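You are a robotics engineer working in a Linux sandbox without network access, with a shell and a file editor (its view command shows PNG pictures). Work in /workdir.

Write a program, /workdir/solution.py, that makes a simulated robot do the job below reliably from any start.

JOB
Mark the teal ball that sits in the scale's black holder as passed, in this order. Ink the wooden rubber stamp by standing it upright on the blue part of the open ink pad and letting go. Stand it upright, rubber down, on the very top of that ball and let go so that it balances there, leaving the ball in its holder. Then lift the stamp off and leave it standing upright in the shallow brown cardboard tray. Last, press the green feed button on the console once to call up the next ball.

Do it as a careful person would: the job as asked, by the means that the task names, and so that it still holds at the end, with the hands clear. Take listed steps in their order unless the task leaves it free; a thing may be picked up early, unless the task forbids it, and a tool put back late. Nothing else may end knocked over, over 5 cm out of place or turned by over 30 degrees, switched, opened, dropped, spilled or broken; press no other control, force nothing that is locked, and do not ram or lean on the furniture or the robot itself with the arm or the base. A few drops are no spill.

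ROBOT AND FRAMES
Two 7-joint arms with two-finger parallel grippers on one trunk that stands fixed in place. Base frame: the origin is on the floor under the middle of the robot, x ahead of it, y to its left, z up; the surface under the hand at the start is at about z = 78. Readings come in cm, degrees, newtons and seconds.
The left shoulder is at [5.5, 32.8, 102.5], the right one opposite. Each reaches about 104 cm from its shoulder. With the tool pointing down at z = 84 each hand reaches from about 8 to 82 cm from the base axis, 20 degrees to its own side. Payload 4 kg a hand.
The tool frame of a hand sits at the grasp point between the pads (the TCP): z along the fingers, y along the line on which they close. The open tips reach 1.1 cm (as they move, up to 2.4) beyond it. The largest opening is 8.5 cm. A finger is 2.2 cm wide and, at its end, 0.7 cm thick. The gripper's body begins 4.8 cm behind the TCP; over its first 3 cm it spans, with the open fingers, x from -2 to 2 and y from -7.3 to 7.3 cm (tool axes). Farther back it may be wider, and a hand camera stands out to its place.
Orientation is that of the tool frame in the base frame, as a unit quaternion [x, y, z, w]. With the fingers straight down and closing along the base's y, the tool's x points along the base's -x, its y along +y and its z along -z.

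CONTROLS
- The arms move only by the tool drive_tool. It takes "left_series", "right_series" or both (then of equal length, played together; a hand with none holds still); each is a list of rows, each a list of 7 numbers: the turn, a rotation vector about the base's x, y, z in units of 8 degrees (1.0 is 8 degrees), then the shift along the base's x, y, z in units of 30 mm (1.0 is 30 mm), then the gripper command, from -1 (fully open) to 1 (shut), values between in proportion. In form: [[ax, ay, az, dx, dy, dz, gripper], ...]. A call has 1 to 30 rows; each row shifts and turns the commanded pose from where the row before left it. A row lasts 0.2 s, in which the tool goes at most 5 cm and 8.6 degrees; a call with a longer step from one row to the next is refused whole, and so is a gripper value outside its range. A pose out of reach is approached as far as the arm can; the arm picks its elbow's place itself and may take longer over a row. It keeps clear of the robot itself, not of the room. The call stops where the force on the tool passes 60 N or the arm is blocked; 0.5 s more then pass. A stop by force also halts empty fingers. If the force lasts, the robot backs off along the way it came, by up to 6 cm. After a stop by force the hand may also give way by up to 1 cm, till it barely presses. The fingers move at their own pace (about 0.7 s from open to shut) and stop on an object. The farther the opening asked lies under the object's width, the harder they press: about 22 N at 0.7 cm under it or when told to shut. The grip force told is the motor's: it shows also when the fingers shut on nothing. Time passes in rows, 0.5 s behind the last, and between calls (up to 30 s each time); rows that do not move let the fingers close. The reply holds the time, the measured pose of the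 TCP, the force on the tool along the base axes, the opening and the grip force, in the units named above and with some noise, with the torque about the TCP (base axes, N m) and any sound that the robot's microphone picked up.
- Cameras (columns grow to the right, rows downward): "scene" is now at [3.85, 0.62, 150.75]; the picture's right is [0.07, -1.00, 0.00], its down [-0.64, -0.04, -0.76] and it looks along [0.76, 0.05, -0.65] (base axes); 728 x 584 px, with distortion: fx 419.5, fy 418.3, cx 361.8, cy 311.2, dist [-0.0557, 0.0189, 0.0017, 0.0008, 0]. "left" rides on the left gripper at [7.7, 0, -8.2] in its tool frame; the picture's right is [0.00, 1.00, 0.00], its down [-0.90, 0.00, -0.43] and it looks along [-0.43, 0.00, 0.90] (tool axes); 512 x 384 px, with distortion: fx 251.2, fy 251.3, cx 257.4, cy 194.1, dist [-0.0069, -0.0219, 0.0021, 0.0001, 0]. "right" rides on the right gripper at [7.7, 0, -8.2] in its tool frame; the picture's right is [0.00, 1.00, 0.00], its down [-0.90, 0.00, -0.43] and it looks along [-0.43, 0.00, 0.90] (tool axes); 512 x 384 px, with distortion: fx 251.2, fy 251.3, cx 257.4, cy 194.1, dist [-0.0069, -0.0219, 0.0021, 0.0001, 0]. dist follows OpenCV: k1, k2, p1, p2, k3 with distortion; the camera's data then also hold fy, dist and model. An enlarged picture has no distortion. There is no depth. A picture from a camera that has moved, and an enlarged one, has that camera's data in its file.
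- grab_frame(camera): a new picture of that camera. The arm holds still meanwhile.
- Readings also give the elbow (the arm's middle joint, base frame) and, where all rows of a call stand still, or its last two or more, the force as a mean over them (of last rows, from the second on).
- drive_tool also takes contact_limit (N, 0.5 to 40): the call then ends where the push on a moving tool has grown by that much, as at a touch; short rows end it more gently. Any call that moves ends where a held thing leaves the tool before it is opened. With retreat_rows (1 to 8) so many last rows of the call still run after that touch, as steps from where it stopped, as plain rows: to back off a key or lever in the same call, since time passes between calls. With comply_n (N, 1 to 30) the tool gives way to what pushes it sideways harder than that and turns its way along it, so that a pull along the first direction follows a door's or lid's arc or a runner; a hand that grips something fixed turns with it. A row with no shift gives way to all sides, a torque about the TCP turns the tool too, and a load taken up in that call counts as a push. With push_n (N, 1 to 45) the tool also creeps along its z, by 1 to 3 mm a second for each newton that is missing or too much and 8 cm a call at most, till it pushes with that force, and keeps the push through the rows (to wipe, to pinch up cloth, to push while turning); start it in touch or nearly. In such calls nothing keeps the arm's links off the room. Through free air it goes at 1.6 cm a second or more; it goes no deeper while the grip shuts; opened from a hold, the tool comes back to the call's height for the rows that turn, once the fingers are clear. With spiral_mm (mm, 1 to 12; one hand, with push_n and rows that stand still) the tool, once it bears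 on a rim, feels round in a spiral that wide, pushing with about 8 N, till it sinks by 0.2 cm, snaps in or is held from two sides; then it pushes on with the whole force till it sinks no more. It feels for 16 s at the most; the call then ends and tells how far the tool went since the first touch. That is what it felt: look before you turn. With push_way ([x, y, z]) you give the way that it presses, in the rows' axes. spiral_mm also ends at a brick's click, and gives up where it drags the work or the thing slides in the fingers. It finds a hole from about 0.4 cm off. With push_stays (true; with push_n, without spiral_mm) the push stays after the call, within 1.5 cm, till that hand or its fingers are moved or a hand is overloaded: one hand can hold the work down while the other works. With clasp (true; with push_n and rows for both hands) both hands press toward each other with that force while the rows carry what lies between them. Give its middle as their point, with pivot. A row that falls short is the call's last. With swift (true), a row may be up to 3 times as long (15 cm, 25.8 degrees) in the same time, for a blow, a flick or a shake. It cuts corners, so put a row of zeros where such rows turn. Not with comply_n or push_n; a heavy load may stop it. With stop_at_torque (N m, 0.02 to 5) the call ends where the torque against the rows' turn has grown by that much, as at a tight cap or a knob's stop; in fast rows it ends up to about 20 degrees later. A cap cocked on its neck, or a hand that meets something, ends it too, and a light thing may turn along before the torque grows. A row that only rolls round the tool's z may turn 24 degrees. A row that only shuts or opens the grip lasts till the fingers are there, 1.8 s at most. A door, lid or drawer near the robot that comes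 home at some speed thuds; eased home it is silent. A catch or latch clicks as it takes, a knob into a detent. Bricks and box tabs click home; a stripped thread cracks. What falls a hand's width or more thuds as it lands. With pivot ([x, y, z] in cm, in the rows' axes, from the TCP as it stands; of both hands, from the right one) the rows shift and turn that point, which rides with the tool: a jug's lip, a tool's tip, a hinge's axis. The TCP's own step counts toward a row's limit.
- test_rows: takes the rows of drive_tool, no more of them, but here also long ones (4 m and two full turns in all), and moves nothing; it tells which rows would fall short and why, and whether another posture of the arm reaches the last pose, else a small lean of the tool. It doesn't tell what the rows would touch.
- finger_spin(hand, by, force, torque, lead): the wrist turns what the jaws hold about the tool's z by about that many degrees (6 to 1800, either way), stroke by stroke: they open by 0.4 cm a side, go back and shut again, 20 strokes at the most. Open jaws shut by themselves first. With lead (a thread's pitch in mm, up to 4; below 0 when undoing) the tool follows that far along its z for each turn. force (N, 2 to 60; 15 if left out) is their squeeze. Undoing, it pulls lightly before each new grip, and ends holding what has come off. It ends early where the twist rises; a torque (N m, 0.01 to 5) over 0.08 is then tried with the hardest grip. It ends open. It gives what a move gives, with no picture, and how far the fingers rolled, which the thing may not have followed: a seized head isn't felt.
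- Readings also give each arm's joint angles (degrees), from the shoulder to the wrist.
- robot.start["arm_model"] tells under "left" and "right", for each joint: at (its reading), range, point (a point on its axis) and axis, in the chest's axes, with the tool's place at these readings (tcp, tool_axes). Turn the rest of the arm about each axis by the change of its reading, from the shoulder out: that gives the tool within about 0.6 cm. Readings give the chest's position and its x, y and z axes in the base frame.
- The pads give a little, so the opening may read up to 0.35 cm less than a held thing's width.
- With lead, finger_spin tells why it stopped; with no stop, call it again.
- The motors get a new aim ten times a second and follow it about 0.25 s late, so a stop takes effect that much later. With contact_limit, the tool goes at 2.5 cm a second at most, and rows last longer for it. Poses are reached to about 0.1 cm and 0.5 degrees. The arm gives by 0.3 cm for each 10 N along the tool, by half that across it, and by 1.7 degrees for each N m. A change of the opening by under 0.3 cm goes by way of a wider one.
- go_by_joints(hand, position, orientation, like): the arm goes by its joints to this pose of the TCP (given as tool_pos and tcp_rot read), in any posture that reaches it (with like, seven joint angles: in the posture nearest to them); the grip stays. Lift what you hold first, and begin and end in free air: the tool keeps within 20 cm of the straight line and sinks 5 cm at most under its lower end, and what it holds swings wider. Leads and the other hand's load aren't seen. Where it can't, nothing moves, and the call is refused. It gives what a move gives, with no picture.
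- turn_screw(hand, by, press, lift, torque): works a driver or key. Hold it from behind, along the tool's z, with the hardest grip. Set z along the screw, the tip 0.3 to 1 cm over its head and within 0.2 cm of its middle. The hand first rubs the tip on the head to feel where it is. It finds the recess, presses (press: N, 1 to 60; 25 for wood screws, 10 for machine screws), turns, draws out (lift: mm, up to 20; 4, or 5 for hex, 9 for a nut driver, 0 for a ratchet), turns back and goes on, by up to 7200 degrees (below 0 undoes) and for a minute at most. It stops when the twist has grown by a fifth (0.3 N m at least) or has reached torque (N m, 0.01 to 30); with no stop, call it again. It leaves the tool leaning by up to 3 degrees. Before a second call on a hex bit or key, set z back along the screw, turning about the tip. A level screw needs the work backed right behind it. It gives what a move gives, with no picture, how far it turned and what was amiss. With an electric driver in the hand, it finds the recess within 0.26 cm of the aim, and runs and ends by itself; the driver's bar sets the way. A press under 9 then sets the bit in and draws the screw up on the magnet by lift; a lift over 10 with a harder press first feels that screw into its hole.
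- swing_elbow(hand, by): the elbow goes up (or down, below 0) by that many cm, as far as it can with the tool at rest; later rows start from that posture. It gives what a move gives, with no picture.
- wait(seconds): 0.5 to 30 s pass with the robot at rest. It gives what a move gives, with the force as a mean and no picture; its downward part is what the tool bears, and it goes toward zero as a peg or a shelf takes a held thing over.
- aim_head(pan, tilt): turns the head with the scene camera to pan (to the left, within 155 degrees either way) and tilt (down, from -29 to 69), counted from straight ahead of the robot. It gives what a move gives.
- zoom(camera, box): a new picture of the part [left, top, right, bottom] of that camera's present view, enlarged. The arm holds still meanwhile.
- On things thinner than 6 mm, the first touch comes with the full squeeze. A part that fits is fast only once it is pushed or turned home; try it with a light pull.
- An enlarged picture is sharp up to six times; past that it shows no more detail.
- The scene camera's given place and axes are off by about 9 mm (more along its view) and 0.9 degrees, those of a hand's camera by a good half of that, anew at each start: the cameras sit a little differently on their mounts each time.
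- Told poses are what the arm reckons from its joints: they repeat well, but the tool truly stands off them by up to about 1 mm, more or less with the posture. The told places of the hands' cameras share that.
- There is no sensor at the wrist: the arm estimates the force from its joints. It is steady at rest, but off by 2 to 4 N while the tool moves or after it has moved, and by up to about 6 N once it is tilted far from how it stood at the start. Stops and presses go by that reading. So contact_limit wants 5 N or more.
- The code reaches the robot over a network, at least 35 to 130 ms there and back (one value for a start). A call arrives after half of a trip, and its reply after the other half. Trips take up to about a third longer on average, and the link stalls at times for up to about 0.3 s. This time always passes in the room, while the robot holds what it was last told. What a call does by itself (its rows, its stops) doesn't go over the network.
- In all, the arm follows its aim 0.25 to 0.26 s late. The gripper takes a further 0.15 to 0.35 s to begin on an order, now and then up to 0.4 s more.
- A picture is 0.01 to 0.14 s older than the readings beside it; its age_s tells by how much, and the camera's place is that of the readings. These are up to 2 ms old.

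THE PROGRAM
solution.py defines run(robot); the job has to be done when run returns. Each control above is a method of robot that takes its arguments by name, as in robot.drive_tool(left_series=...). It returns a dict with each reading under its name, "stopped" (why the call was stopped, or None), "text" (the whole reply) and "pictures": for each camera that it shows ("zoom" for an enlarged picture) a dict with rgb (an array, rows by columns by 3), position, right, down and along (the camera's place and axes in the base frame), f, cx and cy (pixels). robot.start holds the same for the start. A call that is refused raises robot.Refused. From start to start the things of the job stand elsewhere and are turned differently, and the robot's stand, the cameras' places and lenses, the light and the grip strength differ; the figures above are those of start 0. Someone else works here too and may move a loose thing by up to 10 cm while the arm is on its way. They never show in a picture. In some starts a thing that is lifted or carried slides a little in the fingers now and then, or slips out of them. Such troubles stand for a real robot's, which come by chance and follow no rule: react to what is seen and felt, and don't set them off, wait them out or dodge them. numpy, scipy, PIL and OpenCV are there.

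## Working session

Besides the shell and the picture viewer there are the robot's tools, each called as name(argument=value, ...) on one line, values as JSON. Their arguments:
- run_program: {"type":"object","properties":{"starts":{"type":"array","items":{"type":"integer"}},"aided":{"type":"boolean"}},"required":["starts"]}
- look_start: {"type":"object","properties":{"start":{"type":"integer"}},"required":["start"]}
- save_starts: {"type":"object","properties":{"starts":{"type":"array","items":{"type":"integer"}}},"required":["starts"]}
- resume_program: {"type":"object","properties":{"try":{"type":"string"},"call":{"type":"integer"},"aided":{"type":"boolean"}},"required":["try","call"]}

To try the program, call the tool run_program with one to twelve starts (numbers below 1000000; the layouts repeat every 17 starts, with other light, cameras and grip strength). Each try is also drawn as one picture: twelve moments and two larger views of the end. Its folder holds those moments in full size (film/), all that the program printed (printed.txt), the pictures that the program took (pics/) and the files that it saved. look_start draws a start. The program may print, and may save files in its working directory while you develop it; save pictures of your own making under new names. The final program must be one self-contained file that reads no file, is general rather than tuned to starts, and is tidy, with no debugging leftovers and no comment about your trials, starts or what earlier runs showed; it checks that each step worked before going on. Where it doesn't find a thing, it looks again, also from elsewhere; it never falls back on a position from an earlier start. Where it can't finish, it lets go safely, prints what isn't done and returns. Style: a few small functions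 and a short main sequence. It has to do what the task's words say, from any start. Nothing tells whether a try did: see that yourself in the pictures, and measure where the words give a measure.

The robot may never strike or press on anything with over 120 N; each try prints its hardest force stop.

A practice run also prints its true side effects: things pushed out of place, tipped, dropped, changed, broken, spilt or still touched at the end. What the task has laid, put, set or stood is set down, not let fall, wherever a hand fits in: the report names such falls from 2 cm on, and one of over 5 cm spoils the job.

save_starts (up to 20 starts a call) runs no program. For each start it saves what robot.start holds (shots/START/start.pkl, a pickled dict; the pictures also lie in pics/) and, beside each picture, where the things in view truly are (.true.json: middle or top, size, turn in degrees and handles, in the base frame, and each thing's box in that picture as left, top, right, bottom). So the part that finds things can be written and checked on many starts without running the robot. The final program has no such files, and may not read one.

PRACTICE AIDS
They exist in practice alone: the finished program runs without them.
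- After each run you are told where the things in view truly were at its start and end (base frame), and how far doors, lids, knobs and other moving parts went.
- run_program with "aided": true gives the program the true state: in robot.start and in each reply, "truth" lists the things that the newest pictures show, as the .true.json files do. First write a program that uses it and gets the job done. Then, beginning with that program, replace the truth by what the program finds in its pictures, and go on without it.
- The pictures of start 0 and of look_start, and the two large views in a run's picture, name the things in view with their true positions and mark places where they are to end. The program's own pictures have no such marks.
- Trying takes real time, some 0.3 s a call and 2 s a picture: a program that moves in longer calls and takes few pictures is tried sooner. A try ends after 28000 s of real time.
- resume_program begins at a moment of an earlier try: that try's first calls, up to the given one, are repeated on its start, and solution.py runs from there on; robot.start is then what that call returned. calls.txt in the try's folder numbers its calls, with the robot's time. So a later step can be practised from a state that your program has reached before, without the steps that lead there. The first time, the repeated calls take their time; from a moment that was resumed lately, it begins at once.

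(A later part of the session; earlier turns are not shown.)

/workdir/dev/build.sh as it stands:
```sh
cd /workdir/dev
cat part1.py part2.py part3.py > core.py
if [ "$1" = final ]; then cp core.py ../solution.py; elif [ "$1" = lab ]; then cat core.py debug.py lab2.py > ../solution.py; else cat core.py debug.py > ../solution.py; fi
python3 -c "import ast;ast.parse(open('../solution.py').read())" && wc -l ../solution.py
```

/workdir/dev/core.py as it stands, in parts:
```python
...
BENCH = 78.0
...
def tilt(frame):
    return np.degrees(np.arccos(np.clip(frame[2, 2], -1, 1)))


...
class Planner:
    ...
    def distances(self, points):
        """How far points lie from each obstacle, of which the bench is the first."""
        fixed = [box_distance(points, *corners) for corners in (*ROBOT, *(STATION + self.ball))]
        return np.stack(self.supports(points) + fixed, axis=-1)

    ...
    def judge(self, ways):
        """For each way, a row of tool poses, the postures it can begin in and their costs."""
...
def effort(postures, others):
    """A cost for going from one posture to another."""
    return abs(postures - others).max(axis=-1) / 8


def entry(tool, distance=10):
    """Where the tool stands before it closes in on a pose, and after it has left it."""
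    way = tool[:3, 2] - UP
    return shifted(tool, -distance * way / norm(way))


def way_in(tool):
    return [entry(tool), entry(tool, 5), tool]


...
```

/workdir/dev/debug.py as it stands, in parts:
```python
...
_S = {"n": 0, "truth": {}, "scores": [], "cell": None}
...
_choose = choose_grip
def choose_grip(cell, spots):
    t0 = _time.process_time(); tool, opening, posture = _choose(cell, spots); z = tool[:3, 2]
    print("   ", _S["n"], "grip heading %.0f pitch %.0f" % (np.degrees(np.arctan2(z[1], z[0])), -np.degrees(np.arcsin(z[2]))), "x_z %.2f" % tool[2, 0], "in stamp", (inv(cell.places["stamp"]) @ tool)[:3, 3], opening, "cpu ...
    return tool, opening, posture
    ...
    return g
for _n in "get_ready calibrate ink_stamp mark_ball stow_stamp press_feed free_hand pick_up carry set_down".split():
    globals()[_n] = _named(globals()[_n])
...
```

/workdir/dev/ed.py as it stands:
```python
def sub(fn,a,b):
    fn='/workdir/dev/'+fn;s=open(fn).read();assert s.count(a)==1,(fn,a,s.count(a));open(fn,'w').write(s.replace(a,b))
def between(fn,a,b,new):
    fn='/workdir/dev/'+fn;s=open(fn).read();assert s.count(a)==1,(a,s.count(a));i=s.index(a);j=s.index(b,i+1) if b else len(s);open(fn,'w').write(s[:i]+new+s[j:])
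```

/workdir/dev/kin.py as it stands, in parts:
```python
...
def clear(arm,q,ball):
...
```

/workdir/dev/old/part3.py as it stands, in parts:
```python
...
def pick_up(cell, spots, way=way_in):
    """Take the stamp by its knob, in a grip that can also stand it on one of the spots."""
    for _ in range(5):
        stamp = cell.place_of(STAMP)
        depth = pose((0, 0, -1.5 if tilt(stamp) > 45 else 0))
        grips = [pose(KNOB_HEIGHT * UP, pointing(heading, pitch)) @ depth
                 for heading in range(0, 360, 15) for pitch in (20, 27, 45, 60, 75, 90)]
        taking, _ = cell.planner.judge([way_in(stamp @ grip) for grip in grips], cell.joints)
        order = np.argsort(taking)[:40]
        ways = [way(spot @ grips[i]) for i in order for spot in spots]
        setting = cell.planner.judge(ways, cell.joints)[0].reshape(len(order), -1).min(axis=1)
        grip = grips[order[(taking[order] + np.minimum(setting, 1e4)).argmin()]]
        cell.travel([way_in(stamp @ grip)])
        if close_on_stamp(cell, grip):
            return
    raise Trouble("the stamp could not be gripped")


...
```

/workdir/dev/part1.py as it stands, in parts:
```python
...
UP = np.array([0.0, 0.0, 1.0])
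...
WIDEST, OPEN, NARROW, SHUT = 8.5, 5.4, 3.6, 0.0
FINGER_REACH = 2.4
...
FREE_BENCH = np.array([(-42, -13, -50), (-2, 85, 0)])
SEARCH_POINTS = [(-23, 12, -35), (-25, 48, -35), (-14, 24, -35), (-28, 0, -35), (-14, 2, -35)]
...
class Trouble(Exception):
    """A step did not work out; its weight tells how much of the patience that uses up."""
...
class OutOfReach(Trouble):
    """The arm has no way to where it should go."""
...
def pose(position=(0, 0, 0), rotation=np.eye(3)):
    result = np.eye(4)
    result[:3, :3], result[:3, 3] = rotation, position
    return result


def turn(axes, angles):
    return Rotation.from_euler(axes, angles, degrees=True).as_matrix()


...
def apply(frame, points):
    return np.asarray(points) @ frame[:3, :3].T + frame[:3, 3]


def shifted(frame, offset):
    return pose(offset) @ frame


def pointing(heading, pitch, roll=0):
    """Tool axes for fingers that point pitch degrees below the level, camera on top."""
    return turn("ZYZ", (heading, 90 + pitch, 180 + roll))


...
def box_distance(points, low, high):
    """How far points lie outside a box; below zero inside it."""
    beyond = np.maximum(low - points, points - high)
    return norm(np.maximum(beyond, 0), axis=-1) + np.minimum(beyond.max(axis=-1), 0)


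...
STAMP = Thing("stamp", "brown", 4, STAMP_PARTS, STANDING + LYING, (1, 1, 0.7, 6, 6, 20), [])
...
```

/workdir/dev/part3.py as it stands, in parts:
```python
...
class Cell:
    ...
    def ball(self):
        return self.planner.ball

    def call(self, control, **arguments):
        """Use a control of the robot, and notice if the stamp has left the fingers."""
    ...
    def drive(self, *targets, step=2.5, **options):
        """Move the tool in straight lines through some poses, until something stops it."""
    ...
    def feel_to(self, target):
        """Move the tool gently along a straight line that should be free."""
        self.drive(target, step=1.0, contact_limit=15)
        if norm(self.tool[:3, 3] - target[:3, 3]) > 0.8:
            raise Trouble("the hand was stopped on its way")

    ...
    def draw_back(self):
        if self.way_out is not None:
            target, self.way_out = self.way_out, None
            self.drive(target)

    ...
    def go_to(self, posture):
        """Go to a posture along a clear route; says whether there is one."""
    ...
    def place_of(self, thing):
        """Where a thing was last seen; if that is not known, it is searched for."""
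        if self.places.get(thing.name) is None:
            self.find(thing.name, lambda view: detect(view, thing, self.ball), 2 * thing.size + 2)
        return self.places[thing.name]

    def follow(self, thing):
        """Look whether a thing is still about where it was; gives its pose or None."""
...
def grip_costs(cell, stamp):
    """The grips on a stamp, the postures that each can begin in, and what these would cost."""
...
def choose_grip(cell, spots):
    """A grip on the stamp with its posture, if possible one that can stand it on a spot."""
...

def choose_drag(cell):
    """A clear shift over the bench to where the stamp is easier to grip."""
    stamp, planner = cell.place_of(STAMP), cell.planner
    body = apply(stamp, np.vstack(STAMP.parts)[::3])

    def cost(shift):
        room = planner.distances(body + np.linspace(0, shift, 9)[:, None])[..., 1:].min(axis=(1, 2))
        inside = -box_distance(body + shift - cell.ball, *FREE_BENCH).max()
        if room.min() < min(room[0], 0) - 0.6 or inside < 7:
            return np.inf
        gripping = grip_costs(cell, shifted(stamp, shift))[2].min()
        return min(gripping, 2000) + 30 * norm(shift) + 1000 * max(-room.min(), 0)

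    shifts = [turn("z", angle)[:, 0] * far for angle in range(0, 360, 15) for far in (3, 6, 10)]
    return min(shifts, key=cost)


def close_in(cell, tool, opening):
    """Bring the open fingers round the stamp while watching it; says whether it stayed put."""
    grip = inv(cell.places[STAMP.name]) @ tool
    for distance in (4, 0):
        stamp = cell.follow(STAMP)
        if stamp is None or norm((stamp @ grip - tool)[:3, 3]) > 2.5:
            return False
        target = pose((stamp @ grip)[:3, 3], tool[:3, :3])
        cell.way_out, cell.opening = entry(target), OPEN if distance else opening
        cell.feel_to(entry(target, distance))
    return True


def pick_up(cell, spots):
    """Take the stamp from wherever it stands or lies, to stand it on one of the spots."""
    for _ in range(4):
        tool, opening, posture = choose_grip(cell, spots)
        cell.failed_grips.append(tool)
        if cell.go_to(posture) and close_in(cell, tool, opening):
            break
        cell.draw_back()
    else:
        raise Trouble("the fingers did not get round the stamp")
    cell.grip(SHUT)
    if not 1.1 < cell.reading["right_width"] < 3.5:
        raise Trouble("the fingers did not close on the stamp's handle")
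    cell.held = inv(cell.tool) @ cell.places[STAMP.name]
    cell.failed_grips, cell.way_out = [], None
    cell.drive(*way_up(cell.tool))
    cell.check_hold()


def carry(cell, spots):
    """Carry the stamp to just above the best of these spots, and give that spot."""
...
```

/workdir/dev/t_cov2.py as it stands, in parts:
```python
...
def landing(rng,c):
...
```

```bash
cd /workdir/dev; python3 - <<'E'
from ed import *
between('part3.py','def choose_drag(cell','def close_in','''def drag_cost(cell, stamp, shift):
    """How hard the stamp would be to grip after a shift; infinite if the way is not clear."""
    body = apply(stamp, np.vstack(STAMP.parts)[::3]) + np.linspace(0, shift, 9)[:, None]
    room = cell.planner.distances(body)[..., 1:].min(axis=(1, 2))
    inside = -box_distance(body[-1] - cell.ball, *FREE_BENCH).max()
    if room.min() < min(room[0], 0) - 0.6 or inside < 7:
        return np.inf
    gripping = min(grip_costs(cell, shifted(stamp, shift))[2].min(), 2000)
    away = norm(body[-1, 0] - cell.ball - SEARCH_POINTS[0])
    return gripping + 1000 * max(-room.min(), 0) + 10 * (norm(shift) + away)


def drag_clear(cell):
    """Rest the fingertips on the stamp's knob and draw it to where it can be gripped."""
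    stamp = cell.place_of(STAMP)
    shifts = turn("z", cell.planner.random.uniform(0, 360, (80, 1)))[:, 0]
    shifts *= cell.planner.random.uniform(4, 11, (80, 1))
    shift = min(shifts, key=lambda shift: drag_cost(cell, stamp, shift))
    top, cell.places[STAMP.name] = apply(stamp, 6.3 * UP) + 1.3 * UP, None
    if drag_cost(cell, stamp, shift) == np.inf:
        raise Trouble("the stamp lies where the hand cannot take it", weight=4)
    tools = [pose(top, pointing(heading, pitch)) @ pose((0.8, 0, -FINGER_REACH))
             for heading in range(0, 360, 15) for pitch in (20, 35, 50, 65)]
    tool = tools[cell.travel([way_in(tool) + way_in(shifted(tool, shift))[::-1] for tool in tools])]
    cell.way_out = cell.tool
    cell.grip(1.5)
    cell.feel_to(shifted(tool, 1.2 * UP))
    cell.drive(shifted(tool, -UP), step=0.1, contact_limit=6)
    cell.drive(shifted(cell.tool, shift), step=0.5, contact_limit=15)
    cell.drive(shifted(cell.tool, UP), entry(cell.tool))
    cell.way_out = None
    cell.grip(OPEN)


''')
between('part3.py','''    for _ in range(4):
        tool, opening, posture = choose_grip''','''    cell.grip(SHUT)
    if not 1.1''','''    for _ in range(5):
        choice = choose_grip(cell, spots)
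        if choice is None:
            drag_clear(cell)
        elif close_in(cell, *choice):
            break
    else:
        raise Trouble("the fingers did not get round the stamp", weight=3)
''')
between('part3.py','def close_in','def pick_up','''def close_in(cell, tool, opening, posture):
    """Bring the open fingers round the stamp while watching it; says whether that worked."""
    cell.failed_grips.append(tool)
    if not cell.go_to(posture):
        return False
    grip = inv(cell.places[STAMP.name]) @ tool
    for distance in (4, 0):
        stamp = cell.follow(STAMP)
        if stamp is None or norm((stamp @ grip - tool)[:3, 3]) > 2.5:
            cell.draw_back()
            return False
        target = pose((stamp @ grip)[:3, 3], tool[:3, :3])
        cell.way_out, cell.opening = entry(target), OPEN if distance else opening
        cell.feel_to(entry(target, distance))
    return True


''')
sub('debug.py','''tool, opening, posture = _choose(cell, spots); z = tool[:3, 2]''','''ch = _choose(cell, spots)
    if ch is None: print("   ", _S["n"], "no grip"); return None
    tool, opening, posture = ch; z = tool[:3, 2]''')
sub('debug.py','pick_up carry set_down','pick_up carry set_down drag_clear')
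E
grep -n "def pointing" -A3 part1.py
cat > t_drag.py <<'E'
from t_cov2 import *
from collections import Counter
class Stop(Exception):pass
class F2(Fake):
    def travel(s,ways):
        P,K=s.planner.judge(ways)
        if K.min()==np.inf:raise OutOfReach('x')
        b=np.unravel_index((K+effort(P,s.joints)).argmin(),K.shape);s.w=ways[b[0]];s.k=K[b];raise Stop
rng=np.random.default_rng(int(sys.argv[2]));N=int(sys.argv[1]);cnt=Counter();t0=time.time()
for k in range(N):
    if k%5==0:c=F2(k//5%17)
    f0=f=landing(rng,c);ch='';L=[]
    for it in range(5):
        c.places['stamp']=f
        if grip_costs(c,f)[2].min()<np.inf:break
        try:drag_clear(c)
        except Stop:
            s=(c.w[3]-c.w[2])[:3,3];f=shifted(f,s);ch+='D';L.append((*s[:2],c.k,-np.degrees(np.arcsin(c.w[2][2,2]))))
        except OutOfReach:ch+='R'
        except Trouble:ch+='X'
    cnt[ch]+=1
    if ch not in ('','D'):print(k,ch,(f0[:3,3]-c.ball).round(),np.array(L).round().astype(int).tolist())
    elif ch:cnt['pitch %d'%round(L[0][3])]+=1
print(cnt,time.time()-t0)
E
sh build.sh; (python3 t_drag.py 170 1 > /tmp/c1.txt & python3 t_drag.py 170 2 > /tmp/c2.txt; wait); cat /tmp/c1.txt /tmp/c2.txt
```

```text
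110:def pointing(heading, pitch, roll=0):
111-    """Tool axes for fingers that point pitch degrees below the level, camera on top."""
112-    return turn("ZYZ", (heading, 90 + pitch, 180 + roll))
113-
1219 ../solution.py
Counter({'': 143, 'D': 27, 'pitch 50': 13, 'pitch 35': 8, 'pitch 65': 4, 'pitch 20': 2}) 62.85197639465332
77 RRRRR [-10.  12. -32.] []
Counter({'': 138, 'D': 31, 'pitch 50': 12, 'pitch 65': 9, 'pitch 35': 7, 'pitch 20': 3, 'RRRRR': 1}) 78.36837077140808
```

```bash
cd /workdir/dev; python3 - <<'E'
from ed import *
sub('part3.py','for pitch in (20, 35, 50, 65)]','for pitch in (40, 55, 70, 85)]')
E
cat > lab2.py <<'E'


# ---- RECOVERY TEST (dev build only): the test itself lets the stamp topple at awkward places
PATIENCE = 25
_L = {"left": 4, "rng": None}
_pick = pick_up
def pick_up(cell, spots):
    if _L["rng"] is None: _L["rng"] = np.random.default_rng(int(abs(cell.ball.sum()) * 1e6) % 2**31)
    _pick(cell, spots); r = _L["rng"]
    if not _L["left"] or tilt(cell.tool @ cell.held) > 20 or cell.tool[2, 3] > 100: return
    for _ in range(300):
        p = np.array([r.uniform(-32, -9), r.uniform(-8, 55), 0]) + (*cell.ball[:2], BENCH)
        d = cell.planner.distances(p + 3.5 * UP)[[3, *range(8, 18)]]
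        if d.min() < 2.5 or np.sort(cell.planner.distances(p + 3.99 * UP)[[3, *range(8, 18)]])[0] > 3.55 + 2 * (r.random() < 0.15): continue
        a = r.uniform(0, 360)
        ss = [pose(p + 2.5 * UP, turn("ZYZ", (a + 30 * i, 38, 90 * k + 45 * j))) for i in range(12) for k in range(4) for j in (0, 1)]
        try: carry(cell, ss); break
        except OutOfReach: pass
    else: return
    _L["left"] -= 1
    print("TEST release at", (p - (*cell.ball[:2], 78)).round())
    cell.drive(shifted(cell.tool, -2 * UP), contact_limit=8)
    cell.way_out = entry(cell.tool); cell.grip(OPEN); cell.call("wait", seconds=1); cell.places["stamp"] = None
    raise Trouble("the stamp slipped (test)")
E
sh build.sh lab; python3 t_drag.py 100 2
```

```text
1243 ../solution.py
36 RRRRR [-13.  61. -33.] []
77 RRRRR [-10.  12. -32.] []
Counter({'': 81, 'D': 17, 'pitch 55': 9, 'pitch 40': 6, 'pitch 70': 2, 'RRRRR': 2}) 51.9666543006897
```

run_program(starts=[17,22,27,30,33,38], aided=true)

```text
start 17: the program ran to its end; ended at 374 s after 226 calls; force stops 0; side effects: none; picture: runs/017_start17/film.png
truly, at the start (base frame, cm): rubber stamp middle [50.4, -8.3, 81.7], turned 115.0 degrees; ink pad top [57.1, 4.2, 79.4], turned 13.0 degrees; soccer ball middle [79.8, -16.9, 113.0], turned -90.0 degrees; box lid top [52.9, 34.0, 78.4], turned -90.0 degrees; feed button middle [75.8, 18.5, 83.9], slid to -0.0 (shut 0.0, open 0.4); index card middle [53.0, -48.0, 78.1], turned -87.0 degrees; box lid middle [52.9, 34.0, 80.0], turned -90.0 degrees; index card middle [53.0, -65.0, 78.1], turned -92.0 degrees; lid middle [76.0, -80.0, 99.0], turned -90.0 degrees
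truly, at the end (base frame, cm): rubber stamp middle [52.4, 34.1, 82.1], turned -105.0 degrees; ink pad top [57.0, 4.1, 79.4], turned 13.0 degrees; soccer ball middle [79.8, -16.9, 113.0], turned -90.0 degrees; box lid top [52.5, 34.0, 78.4], turned -90.0 degrees; feed button middle [75.8, 18.5, 83.9], slid to -0.0 (shut 0.0, open 0.4); reset button middle [75.8, 13.8, 83.9], slid to -0.0 (shut 0.0, open 0.4); tare button middle [75.8, 9.1, 83.9], slid to -0.0 (shut 0.0, open 0.4); main switch middle [76.6, 25.5, 84.5], turned to 90.0 degrees (shut 0.0, open 90.0); calibrate button middle [75.8, 4.4, 83.9], slid to -0.0 (shut 0.0, open 0.4); emergency stop middle [82.9, 0.5, 85.9], slid to 0.0 (shut 0.0, open 0.8); air valve lever middle [79.1, 37.0, 84.0], turned to 90.0 degrees (shut 0.0, open 90.0); ink pad middle [56.2, 7.6, 78.8], turned 13.0 degrees; box lid middle [52.5, 34.0, 80.0], turned -90.0 degrees; ball stand middle [100.0, 22.0, 79.4], turned -90.0 degrees; test weight middle [86.9, 45.5, 80.9], turned -90.0 degrees; test weight middle [94.9, 45.5, 80.4], turned -90.0 degrees
truly, parts that move: feed button slides from 0 (shut) to 4 (open) mm: -0 at the start, -0 to 4 on the way, -0 at the end; scale ball holder slides from -1 (shut) to 4 (open) mm: 0.6 at the start, 0.6 to 0.7 on the way, 0.6 at the end; calibrate button slides from 0 (shut) to 4 (open) mm: -0 at the start, -0 to -0 on the way, -0 at the end; emergency stop slides from 0 (shut) to 8 (open) mm: 0 at the start, 0 to 0 on the way, 0 at the end; tare button slides from 0 (shut) to 4 (open) mm: -0 at the start, -0 to -0 on the way, -0 at the end; reset button slides from 0 (shut) to 4 (open) mm: -0 at the start, -0 to -0 on the way, -0 at the end; main switch turns from 0 (shut) to 90 (open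) degrees: 90 at the start, 90 to 90 on the way, 90 at the end; air valve lever turns from 0 (shut) to 90 (open) degrees: 90 at the start, 90 to 90 on the way, 90 at the end
TEST release at [-12.  -0.   0.]
ink_stamp: the stamp slipped (test)
ink_stamp: the arm cannot get there
TEST release at [-10.   5.   0.]
mark_ball: the stamp slipped (test)
TEST release at [-18.  50.   0.]
ink_stamp: the stamp slipped (test)
TEST release at [-11.  47.   0.]
ink_stamp: the stamp slipped (test)
cpu 52

start 22: the program ran to its end; ended at 336 s after 188 calls; force stops 0; side effects: none; picture: runs/017_start22/film.png
truly, at the start (base frame, cm): rubber stamp middle [44.1, -14.8, 81.7], turned 93.0 degrees; ink pad top [49.8, 4.9, 79.4], turned -92.0 degrees; soccer ball middle [74.8, -21.9, 113.0], turned -90.0 degrees; box lid top [48.1, 26.3, 78.4], turned 172.0 degrees; feed button middle [70.8, 13.5, 83.9], slid to -0.0 (shut 0.0, open 0.4); scale ball holder middle [74.9, -21.9, 100.5], slid to 0.06 (shut -0.1, open 0.4); box lid middle [48.1, 26.3, 80.0], turned 172.0 degrees; calibrate button middle [70.8, -0.6, 83.9], slid to -0.0 (shut 0.0, open 0.4); emergency stop middle [77.9, -4.5, 85.9], slid to 0.0 (shut 0.0, open 0.8); ink pad middle [53.4, 4.8, 78.8], turned -92.0 degrees
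truly, at the end (base frame, cm): rubber stamp middle [47.9, 26.7, 82.1], turned 140.0 degrees; ink pad top [49.8, 4.9, 79.4], turned -92.0 degrees; soccer ball middle [74.8, -21.9, 113.0], turned -90.0 degrees; box lid top [48.1, 26.3, 78.4], turned 172.0 degrees; feed button middle [70.8, 13.5, 83.9], slid to -0.0 (shut 0.0, open 0.4); reset button middle [70.8, 8.8, 83.9], slid to -0.0 (shut 0.0, open 0.4); main switch middle [71.6, 20.5, 84.5], turned to 90.0 degrees (shut 0.0, open 90.0); tare button middle [70.8, 4.1, 83.9], slid to -0.0 (shut 0.0, open 0.4); calibrate button middle [70.8, -0.6, 83.9], slid to -0.0 (shut 0.0, open 0.4); emergency stop middle [77.9, -4.5, 85.9], slid to 0.0 (shut 0.0, open 0.8); air valve lever middle [74.1, 32.0, 84.0], turned to 90.0 degrees (shut 0.0, open 90.0); ink pad middle [53.4, 4.8, 78.8], turned -92.0 degrees; box lid middle [48.1, 26.3, 80.0], turned 172.0 degrees; ball stand middle [95.0, 17.0, 79.4], turned -90.0 degrees; scale ball holder middle [74.9, -21.9, 100.5], slid to 0.06 (shut -0.1, open 0.4); test weight middle [86.0, 37.5, 80.9], turned -90.0 degrees
truly, parts that move: feed button slides from 0 (shut) to 4 (open) mm: -0 at the start, -0 to 4 on the way, -0 at the end; scale ball holder slides from -1 (shut) to 4 (open) mm: 0.6 at the start, 0.6 to 0.7 on the way, 0.6 at the end; calibrate button slides from 0 (shut) to 4 (open) mm: -0 at the start, -0 to -0 on the way, -0 at the end; emergency stop slides from 0 (shut) to 8 (open) mm: 0 at the start, 0 to 0 on the way, 0 at the end; tare button slides from 0 (shut) to 4 (open) mm: -0 at the start, -0 to -0 on the way, -0 at the end; reset button slides from 0 (shut) to 4 (open) mm: -0 at the start, -0 to -0 on the way, -0 at the end; main switch turns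 from 0 (shut) to 90 (open) degrees: 90 at the start, 90 to 90 on the way, 90 at the end; air valve lever turns from 0 (shut) to 90 (open) degrees: 90 at the start, 90 to 90 on the way, 90 at the end
TEST release at [-30.  49.   0.]
ink_stamp: the stamp slipped (test)
TEST release at [-30.  51.   0.]
ink_stamp: the stamp slipped (test)
TEST release at [-11.  46.   0.]
ink_stamp: the stamp slipped (test)
TEST release at [-24.  41.   0.]
ink_stamp: the stamp slipped (test)
cpu 56

start 27: the program ran to its end; ended at 496 s after 301 calls; force stops 0; side effects: none; picture: runs/017_start27/film.png
truly, at the start (base frame, cm): rubber stamp middle [45.7, -9.8, 81.7], turned -82.0 degrees; ink pad top [56.2, 0.5, 79.4], turned -94.0 degrees; soccer ball middle [79.8, -21.9, 113.0], turned -90.0 degrees; box lid top [54.7, 29.6, 78.4], turned -87.0 degrees; feed button middle [75.8, 13.5, 83.9], slid to -0.0 (shut 0.0, open 0.4); scale ball holder middle [79.9, -21.9, 100.5], slid to 0.06 (shut -0.1, open 0.4); box lid middle [54.7, 29.6, 80.0], turned -87.0 degrees; ink pad middle [59.8, 0.3, 78.8], turned -94.0 degrees
truly, at the end (base frame, cm): rubber stamp middle [54.3, 29.8, 82.1], turned 153.0 degrees; ink pad top [56.1, 0.5, 79.4], turned -94.0 degrees; soccer ball middle [79.8, -21.9, 113.0], turned -90.0 degrees; box lid top [54.7, 29.6, 78.4], turned -87.0 degrees; feed button middle [75.8, 13.5, 83.9], slid to -0.0 (shut 0.0, open 0.4); reset button middle [75.8, 8.8, 83.9], slid to -0.0 (shut 0.0, open 0.4); main switch middle [76.6, 20.5, 84.5], turned to 90.0 degrees (shut 0.0, open 90.0); tare button middle [75.8, 4.1, 83.9], slid to -0.0 (shut 0.0, open 0.4); calibrate button middle [75.8, -0.6, 83.9], slid to -0.0 (shut 0.0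, open 0.4); emergency stop middle [82.9, -4.5, 85.9], slid to 0.0 (shut 0.0, open 0.8); air valve lever middle [79.1, 32.0, 84.0], turned to 90.0 degrees (shut 0.0, open 90.0); ink pad middle [59.7, 0.3, 78.8], turned -94.0 degrees; box lid middle [54.7, 29.6, 80.0], turned -87.0 degrees; ball stand middle [100.0, 17.0, 79.4], turned -90.0 degrees; scale ball holder middle [79.9, -21.9, 100.5], slid to 0.06 (shut -0.1, open 0.4); test weight middle [86.0, 40.5, 80.9], turned -90.0 degrees
truly, parts that move: feed button slides from 0 (shut) to 4 (open) mm: -0 at the start, -0 to 4 on the way, -0 at the end; scale ball holder slides from -1 (shut) to 4 (open) mm: 0.6 at the start, 0.6 to 0.6 on the way, 0.6 at the end; calibrate button slides from 0 (shut) to 4 (open) mm: -0 at the start, -0 to -0 on the way, -0 at the end; emergency stop slides from 0 (shut) to 8 (open) mm: 0 at the start, 0 to 0 on the way, 0 at the end; tare button slides from 0 (shut) to 4 (open) mm: -0 at the start, -0 to -0 on the way, -0 at the end; reset button slides from 0 (shut) to 4 (open) mm: -0 at the start, -0 to -0 on the way, -0 at the end; main switch turns from 0 (shut) to 90 (open) degrees: 90 at the start, 90 to 90 on the way, 90 at the end; air valve lever turns from 0 (shut) to 90 (open) degrees: 90 at the start, 90 to 90 on the way, 90 at the end
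TEST release at [-19.  43.   0.]
ink_stamp: the stamp slipped (test)
TEST release at [-29.  42.   0.]
ink_stamp: the stamp slipped (test)
TEST release at [-18.  43.   0.]
ink_stamp: the stamp slipped (test)
TEST release at [-11.  -6.   0.]
ink_stamp: the stamp slipped (test)
mark_ball: the stamp slipped out of the fingers
mark_ball: the stamp slipped out of the fingers
ink_stamp: the arm cannot get there
ink_stamp: the stamp slipped out of the fingers
cpu 74

start 30: the program ran to its end; ended at 1063 s after 479 calls; force stops 0; side effects: none; picture: runs/017_start30/film.png
truly, at the start (base frame, cm): rubber stamp middle [47.7, -22.9, 81.7], turned -100.0 degrees; ink pad top [51.2, 5.3, 79.4], turned 127.0 degrees; soccer ball middle [79.8, -21.9, 113.0], turned -90.0 degrees; box lid top [53.3, 33.9, 78.4], turned -3.0 degrees; feed button middle [75.8, 13.5, 83.9], slid to -0.0 (shut 0.0, open 0.4); scale ball holder middle [79.9, -21.9, 100.5], slid to 0.06 (shut -0.1, open 0.4); box lid middle [53.3, 33.9, 80.0], turned -3.0 degrees; ink pad middle [48.3, 3.1, 78.8], turned 127.0 degrees
truly, at the end (base frame, cm): rubber stamp middle [51.8, 34.8, 82.1], turned -142.0 degrees; ink pad top [51.1, 5.3, 79.4], turned 127.0 degrees; soccer ball middle [79.8, -21.9, 113.0], turned -90.0 degrees; box lid top [51.8, 34.7, 78.4], turned -7.0 degrees; feed button middle [75.8, 13.5, 83.9], slid to -0.0 (shut 0.0, open 0.4); reset button middle [75.8, 8.8, 83.9], slid to -0.0 (shut 0.0, open 0.4); tare button middle [75.8, 4.1, 83.9], slid to -0.0 (shut 0.0, open 0.4); main switch middle [76.6, 20.5, 84.5], turned to 90.0 degrees (shut 0.0, open 90.0); calibrate button middle [75.8, -0.6, 83.9], slid to -0.0 (shut 0.0, open 0.4); emergency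 stop middle [82.9, -4.5, 85.9], slid to 0.0 (shut 0.0, open 0.8); air valve lever middle [79.1, 32.0, 84.0], turned to 90.0 degrees (shut 0.0, open 90.0); ink pad middle [48.2, 3.1, 78.8], turned 127.0 degrees; ball stand middle [100.0, 17.0, 79.4], turned -90.0 degrees; box lid middle [51.8, 34.7, 80.0], turned -7.0 degrees; test weight middle [87.1, 40.5, 80.9], turned -90.0 degrees; test weight middle [95.1, 40.5, 80.4], turned -90.0 degrees
truly, parts that move: feed button slides from 0 (shut) to 4 (open) mm: -0 at the start, -0 to 4 on the way, -0 at the end; scale ball holder slides from -1 (shut) to 4 (open) mm: 0.6 at the start, 0.6 to 0.7 on the way, 0.6 at the end; calibrate button slides from 0 (shut) to 4 (open) mm: -0 at the start, -0 to -0 on the way, -0 at the end; emergency stop slides from 0 (shut) to 8 (open) mm: 0 at the start, 0 to 0 on the way, 0 at the end; tare button slides from 0 (shut) to 4 (open) mm: -0 at the start, -0 to -0 on the way, -0 at the end; reset button slides from 0 (shut) to 4 (open) mm: -0 at the start, -0 to -0 on the way, -0 at the end; main switch turns from 0 (shut) to 90 (open) degrees: 90 at the start, 90 to 90 on the way, 90 at the end; air valve lever turns from 0 (shut) to 90 (open) degrees: 90 at the start, 90 to 90 on the way, 90 at the end
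TEST release at [-11.  45.   0.]
ink_stamp: the stamp slipped (test)
ink_stamp: the fingers did not get round the stamp
ink_stamp: the fingers did not get round the stamp
ink_stamp: the fingers did not get round the stamp
ink_stamp: the fingers did not get round the stamp
TEST release at [-11.  37.   0.]
mark_ball: the stamp slipped (test)
TEST release at [-23.  40.   0.]
mark_ball: the stamp slipped (test)
TEST release at [-12.  36.   0.]
mark_ball: the stamp slipped (test)
cpu 192

start 33: the program ran to its end; ended at 433 s after 259 calls; force stops 0; side effects: none; picture: runs/017_start33/film.png
truly, at the start (base frame, cm): rubber stamp middle [50.9, -11.2, 81.7], turned 179.0 degrees; ink pad top [62.9, 4.1, 79.4], turned 67.0 degrees; soccer ball middle [79.8, -16.9, 113.0], turned -90.0 degrees; box lid top [56.8, 37.6, 78.4], turned 79.0 degrees; feed button middle [75.8, 18.5, 83.9], slid to -0.0 (shut 0.0, open 0.4); index card middle [53.0, -48.0, 78.1], turned -87.0 degrees; index card middle [53.0, -65.0, 78.1], turned -92.0 degrees; box lid middle [56.8, 37.6, 80.0], turned 79.0 degrees
truly, at the end (base frame, cm): rubber stamp middle [56.9, 37.4, 82.1], turned 137.0 degrees; ink pad top [62.7, 4.2, 79.4], turned 66.0 degrees; soccer ball middle [79.8, -16.9, 113.0], turned -90.0 degrees; box lid top [56.8, 37.6, 78.4], turned 79.0 degrees; feed button middle [75.8, 18.5, 83.9], slid to -0.0 (shut 0.0, open 0.4); reset button middle [75.8, 13.8, 83.9], slid to -0.0 (shut 0.0, open 0.4); main switch middle [76.6, 25.5, 84.5], turned to 90.0 degrees (shut 0.0, open 90.0); tare button middle [75.8, 9.1, 83.9], slid to -0.0 (shut 0.0, open 0.4); calibrate button middle [75.8, 4.4, 83.9], slid to -0.0 (shut 0.0, open 0.4); emergency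 stop middle [82.9, 0.5, 85.9], slid to 0.0 (shut 0.0, open 0.8); air valve lever middle [79.1, 37.0, 84.0], turned to 90.0 degrees (shut 0.0, open 90.0); ink pad middle [59.5, 5.6, 78.8], turned 66.0 degrees; box lid middle [56.8, 37.6, 80.0], turned 79.0 degrees; ball stand middle [100.0, 22.0, 79.4], turned -90.0 degrees; scale ball holder middle [79.9, -16.9, 100.5], slid to 0.06 (shut -0.1, open 0.4); test weight middle [91.0, 42.5, 80.9], turned -90.0 degrees
truly, parts that move: feed button slides from 0 (shut) to 4 (open) mm: -0 at the start, -0 to 4 on the way, -0 at the end; scale ball holder slides from -1 (shut) to 4 (open) mm: 0.6 at the start, 0.6 to 0.7 on the way, 0.6 at the end; calibrate button slides from 0 (shut) to 4 (open) mm: -0 at the start, -0 to -0 on the way, -0 at the end; emergency stop slides from 0 (shut) to 8 (open) mm: 0 at the start, 0 to 0 on the way, 0 at the end; tare button slides from 0 (shut) to 4 (open) mm: -0 at the start, -0 to -0 on the way, -0 at the end; reset button slides from 0 (shut) to 4 (open) mm: -0 at the start, -0 to -0 on the way, -0 at the end; main switch turns from 0 (shut) to 90 (open) degrees: 90 at the start, 90 to 90 on the way, 90 at the end; air valve lever turns from 0 (shut) to 90 (open) degrees: 90 at the start, 90 to 90 on the way, 90 at the end
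TEST release at [-12.  37.   0.]
ink_stamp: the stamp slipped (test)
TEST release at [-15.  44.   0.]
ink_stamp: the stamp slipped (test)
ink_stamp: the arm cannot get there
ink_stamp: the ink pad does not stay in its place
TEST release at [-32.  54.   0.]
ink_stamp: the stamp slipped (test)
TEST release at [-11.  15.   0.]
ink_stamp: the stamp slipped (test)
cpu 60

start 38: the program ran to its end; ended at 798 s after 361 calls; force stops 0; side effects: stamp tipped; stamp was dropped, not set down; rubber stamp was let fall 5 cm into its place; picture: runs/017_start38/film.png
truly, at the start (base frame, cm): rubber stamp middle [40.0, -19.0, 81.7], turned -9.0 degrees; ink pad top [59.7, -1.3, 79.4], turned 22.0 degrees; soccer ball middle [74.8, -21.9, 113.0], turned -90.0 degrees; box lid top [46.1, 29.0, 78.4], turned -90.0 degrees; feed button middle [70.8, 13.5, 83.9], slid to -0.0 (shut 0.0, open 0.4); scale ball holder middle [74.9, -21.9, 100.5], slid to 0.06 (shut -0.1, open 0.4); box lid middle [46.1, 29.0, 80.0], turned -90.0 degrees; ink pad middle [58.3, 2.1, 78.8], turned 22.0 degrees; calibrate button middle [70.8, -0.6, 83.9], slid to -0.0 (shut 0.0, open 0.4); emergency stop middle [77.9, -4.5, 85.9], slid to 0.0 (shut 0.0, open 0.8)
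truly, at the end (base frame, cm): rubber stamp middle [73.0, 28.1, 80.3], turned 178.0 degrees; ink pad top [59.6, -1.3, 79.4], turned 22.0 degrees; soccer ball middle [74.8, -21.9, 113.0], turned -90.0 degrees; box lid top [47.3, 29.2, 78.4], turned -88.0 degrees; feed button middle [70.8, 13.5, 83.9], slid to -0.0 (shut 0.0, open 0.4); box lid middle [47.3, 29.2, 80.0], turned -88.0 degrees; main switch middle [71.6, 20.5, 84.5], turned to 90.0 degrees (shut 0.0, open 90.0); reset button middle [70.8, 8.8, 83.9], slid to -0.0 (shut 0.0, open 0.4); ink pad middle [58.2, 2.0, 78.8], turned 22.0 degrees; tare button middle [70.8, 4.1, 83.9], slid to -0.0 (shut 0.0, open 0.4); calibrate button middle [70.8, -0.6, 83.9], slid to -0.0 (shut 0.0, open 0.4); air valve lever middle [74.1, 32.0, 84.0], turned to 90.0 degrees (shut 0.0, open 90.0); emergency stop middle [77.9, -4.5, 85.9], slid to 0.0 (shut 0.0, open 0.8)
truly, parts that move: feed button slides from 0 (shut) to 4 (open) mm: -0 at the start, -0 to -0 on the way, -0 at the end; scale ball holder slides from -1 (shut) to 4 (open) mm: 0.6 at the start, 0.6 to 0.6 on the way, 0.6 at the end; calibrate button slides from 0 (shut) to 4 (open) mm: -0 at the start, -0 to -0 on the way, -0 at the end; emergency stop slides from 0 (shut) to 8 (open) mm: 0 at the start, 0 to 0 on the way, 0 at the end; tare button slides from 0 (shut) to 4 (open) mm: -0 at the start, -0 to -0 on the way, -0 at the end; reset button slides from 0 (shut) to 4 (open) mm: -0 at the start, -0 to -0 on the way, -0 at the end; main switch turns from 0 (shut) to 90 (open) degrees: 90 at the start, 90 to 90 on the way, 90 at the end; air valve lever turns from 0 (shut) to 90 (open) degrees: 90 at the start, 90 to 90 on the way, 90 at the end
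TEST release at [-11.  42.   0.]
ink_stamp: the stamp slipped (test)
TEST release at [-23.  36.   0.]
ink_stamp: the stamp slipped (test)
ink_stamp: the hand was stopped on its way
ink_stamp: the stamp is not wholly on the ink pad
TEST release at [-11.  49.   0.]
ink_stamp: the stamp slipped (test)
ink_stamp: the stamp is not to be seen
ink_stamp: the stamp is not to be seen
ink_stamp: the stamp is not to be seen
ink_stamp: the stamp is not to be seen
Not done: ink stamp
Not done: mark ball
Not done: stow stamp
Not done: press feed
cpu 397
```

```bash
cd /workdir; ls; ls dev; wc -l dev/part*.py dev/core.py; cat dev/build.sh; ls runs 2>/dev/null | tail -20
```

```text
dev
pics
runs
shots
solution.py
start0
a.png
aided1.py
b.png
build.sh
col.py
common.py
core.py
debug.py
ed.py
falls.py
kin.py
lab1.py
lab2.py
lg.sh
m0.png
m1.png
m2.png
meas.py
ml.png
mont.py
mr.png
old
p12.py
part1.py
part2.py
part3.py
pr.sh
summ.py
t_ball.py
t_box.py
t_box2.py
t_btn.py
t_cap.py
t_cast.py
t_chain.py
t_cov.py
t_cov2.py
t_det.py
t_det2.py
t_det2p.py
t_drag.py
t_fp.py
t_held.py
t_held2.py
t_kin.py
t_like.py
t_mask.py
t_mk.py
t_model.py
t_pad.py
t_padhid.py
t_ref.py
t_route.py
t_scene.py
t_seek.py
t_show.py
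t_showdet.py
t_teal.py
t_tri.py
t_trk.py
t_trk2.py
t_views.py
util.py
   474 dev/part1.py
   194 dev/part2.py
   471 dev/part3.py
  1139 dev/core.py
  2278 total
cd /workdir/dev
cat part1.py part2.py part3.py > core.py
if [ "$1" = final ]; then cp core.py ../solution.py; elif [ "$1" = lab ]; then cat core.py debug.py lab2.py > ../solution.py; else cat core.py debug.py > ../solution.py; fi
python3 -c "import ast;ast.parse(open('../solution.py').read())" && wc -l ../solution.py
015_start33
015_start35
015_start36
015_start37
015_start38
015_start39
016_start17
016_start22
016_start23
016_start27
016_start28
016_start29
016_start32
016_start37
017_start17
017_start22
017_start27
017_start30
017_start33
017_start38
```

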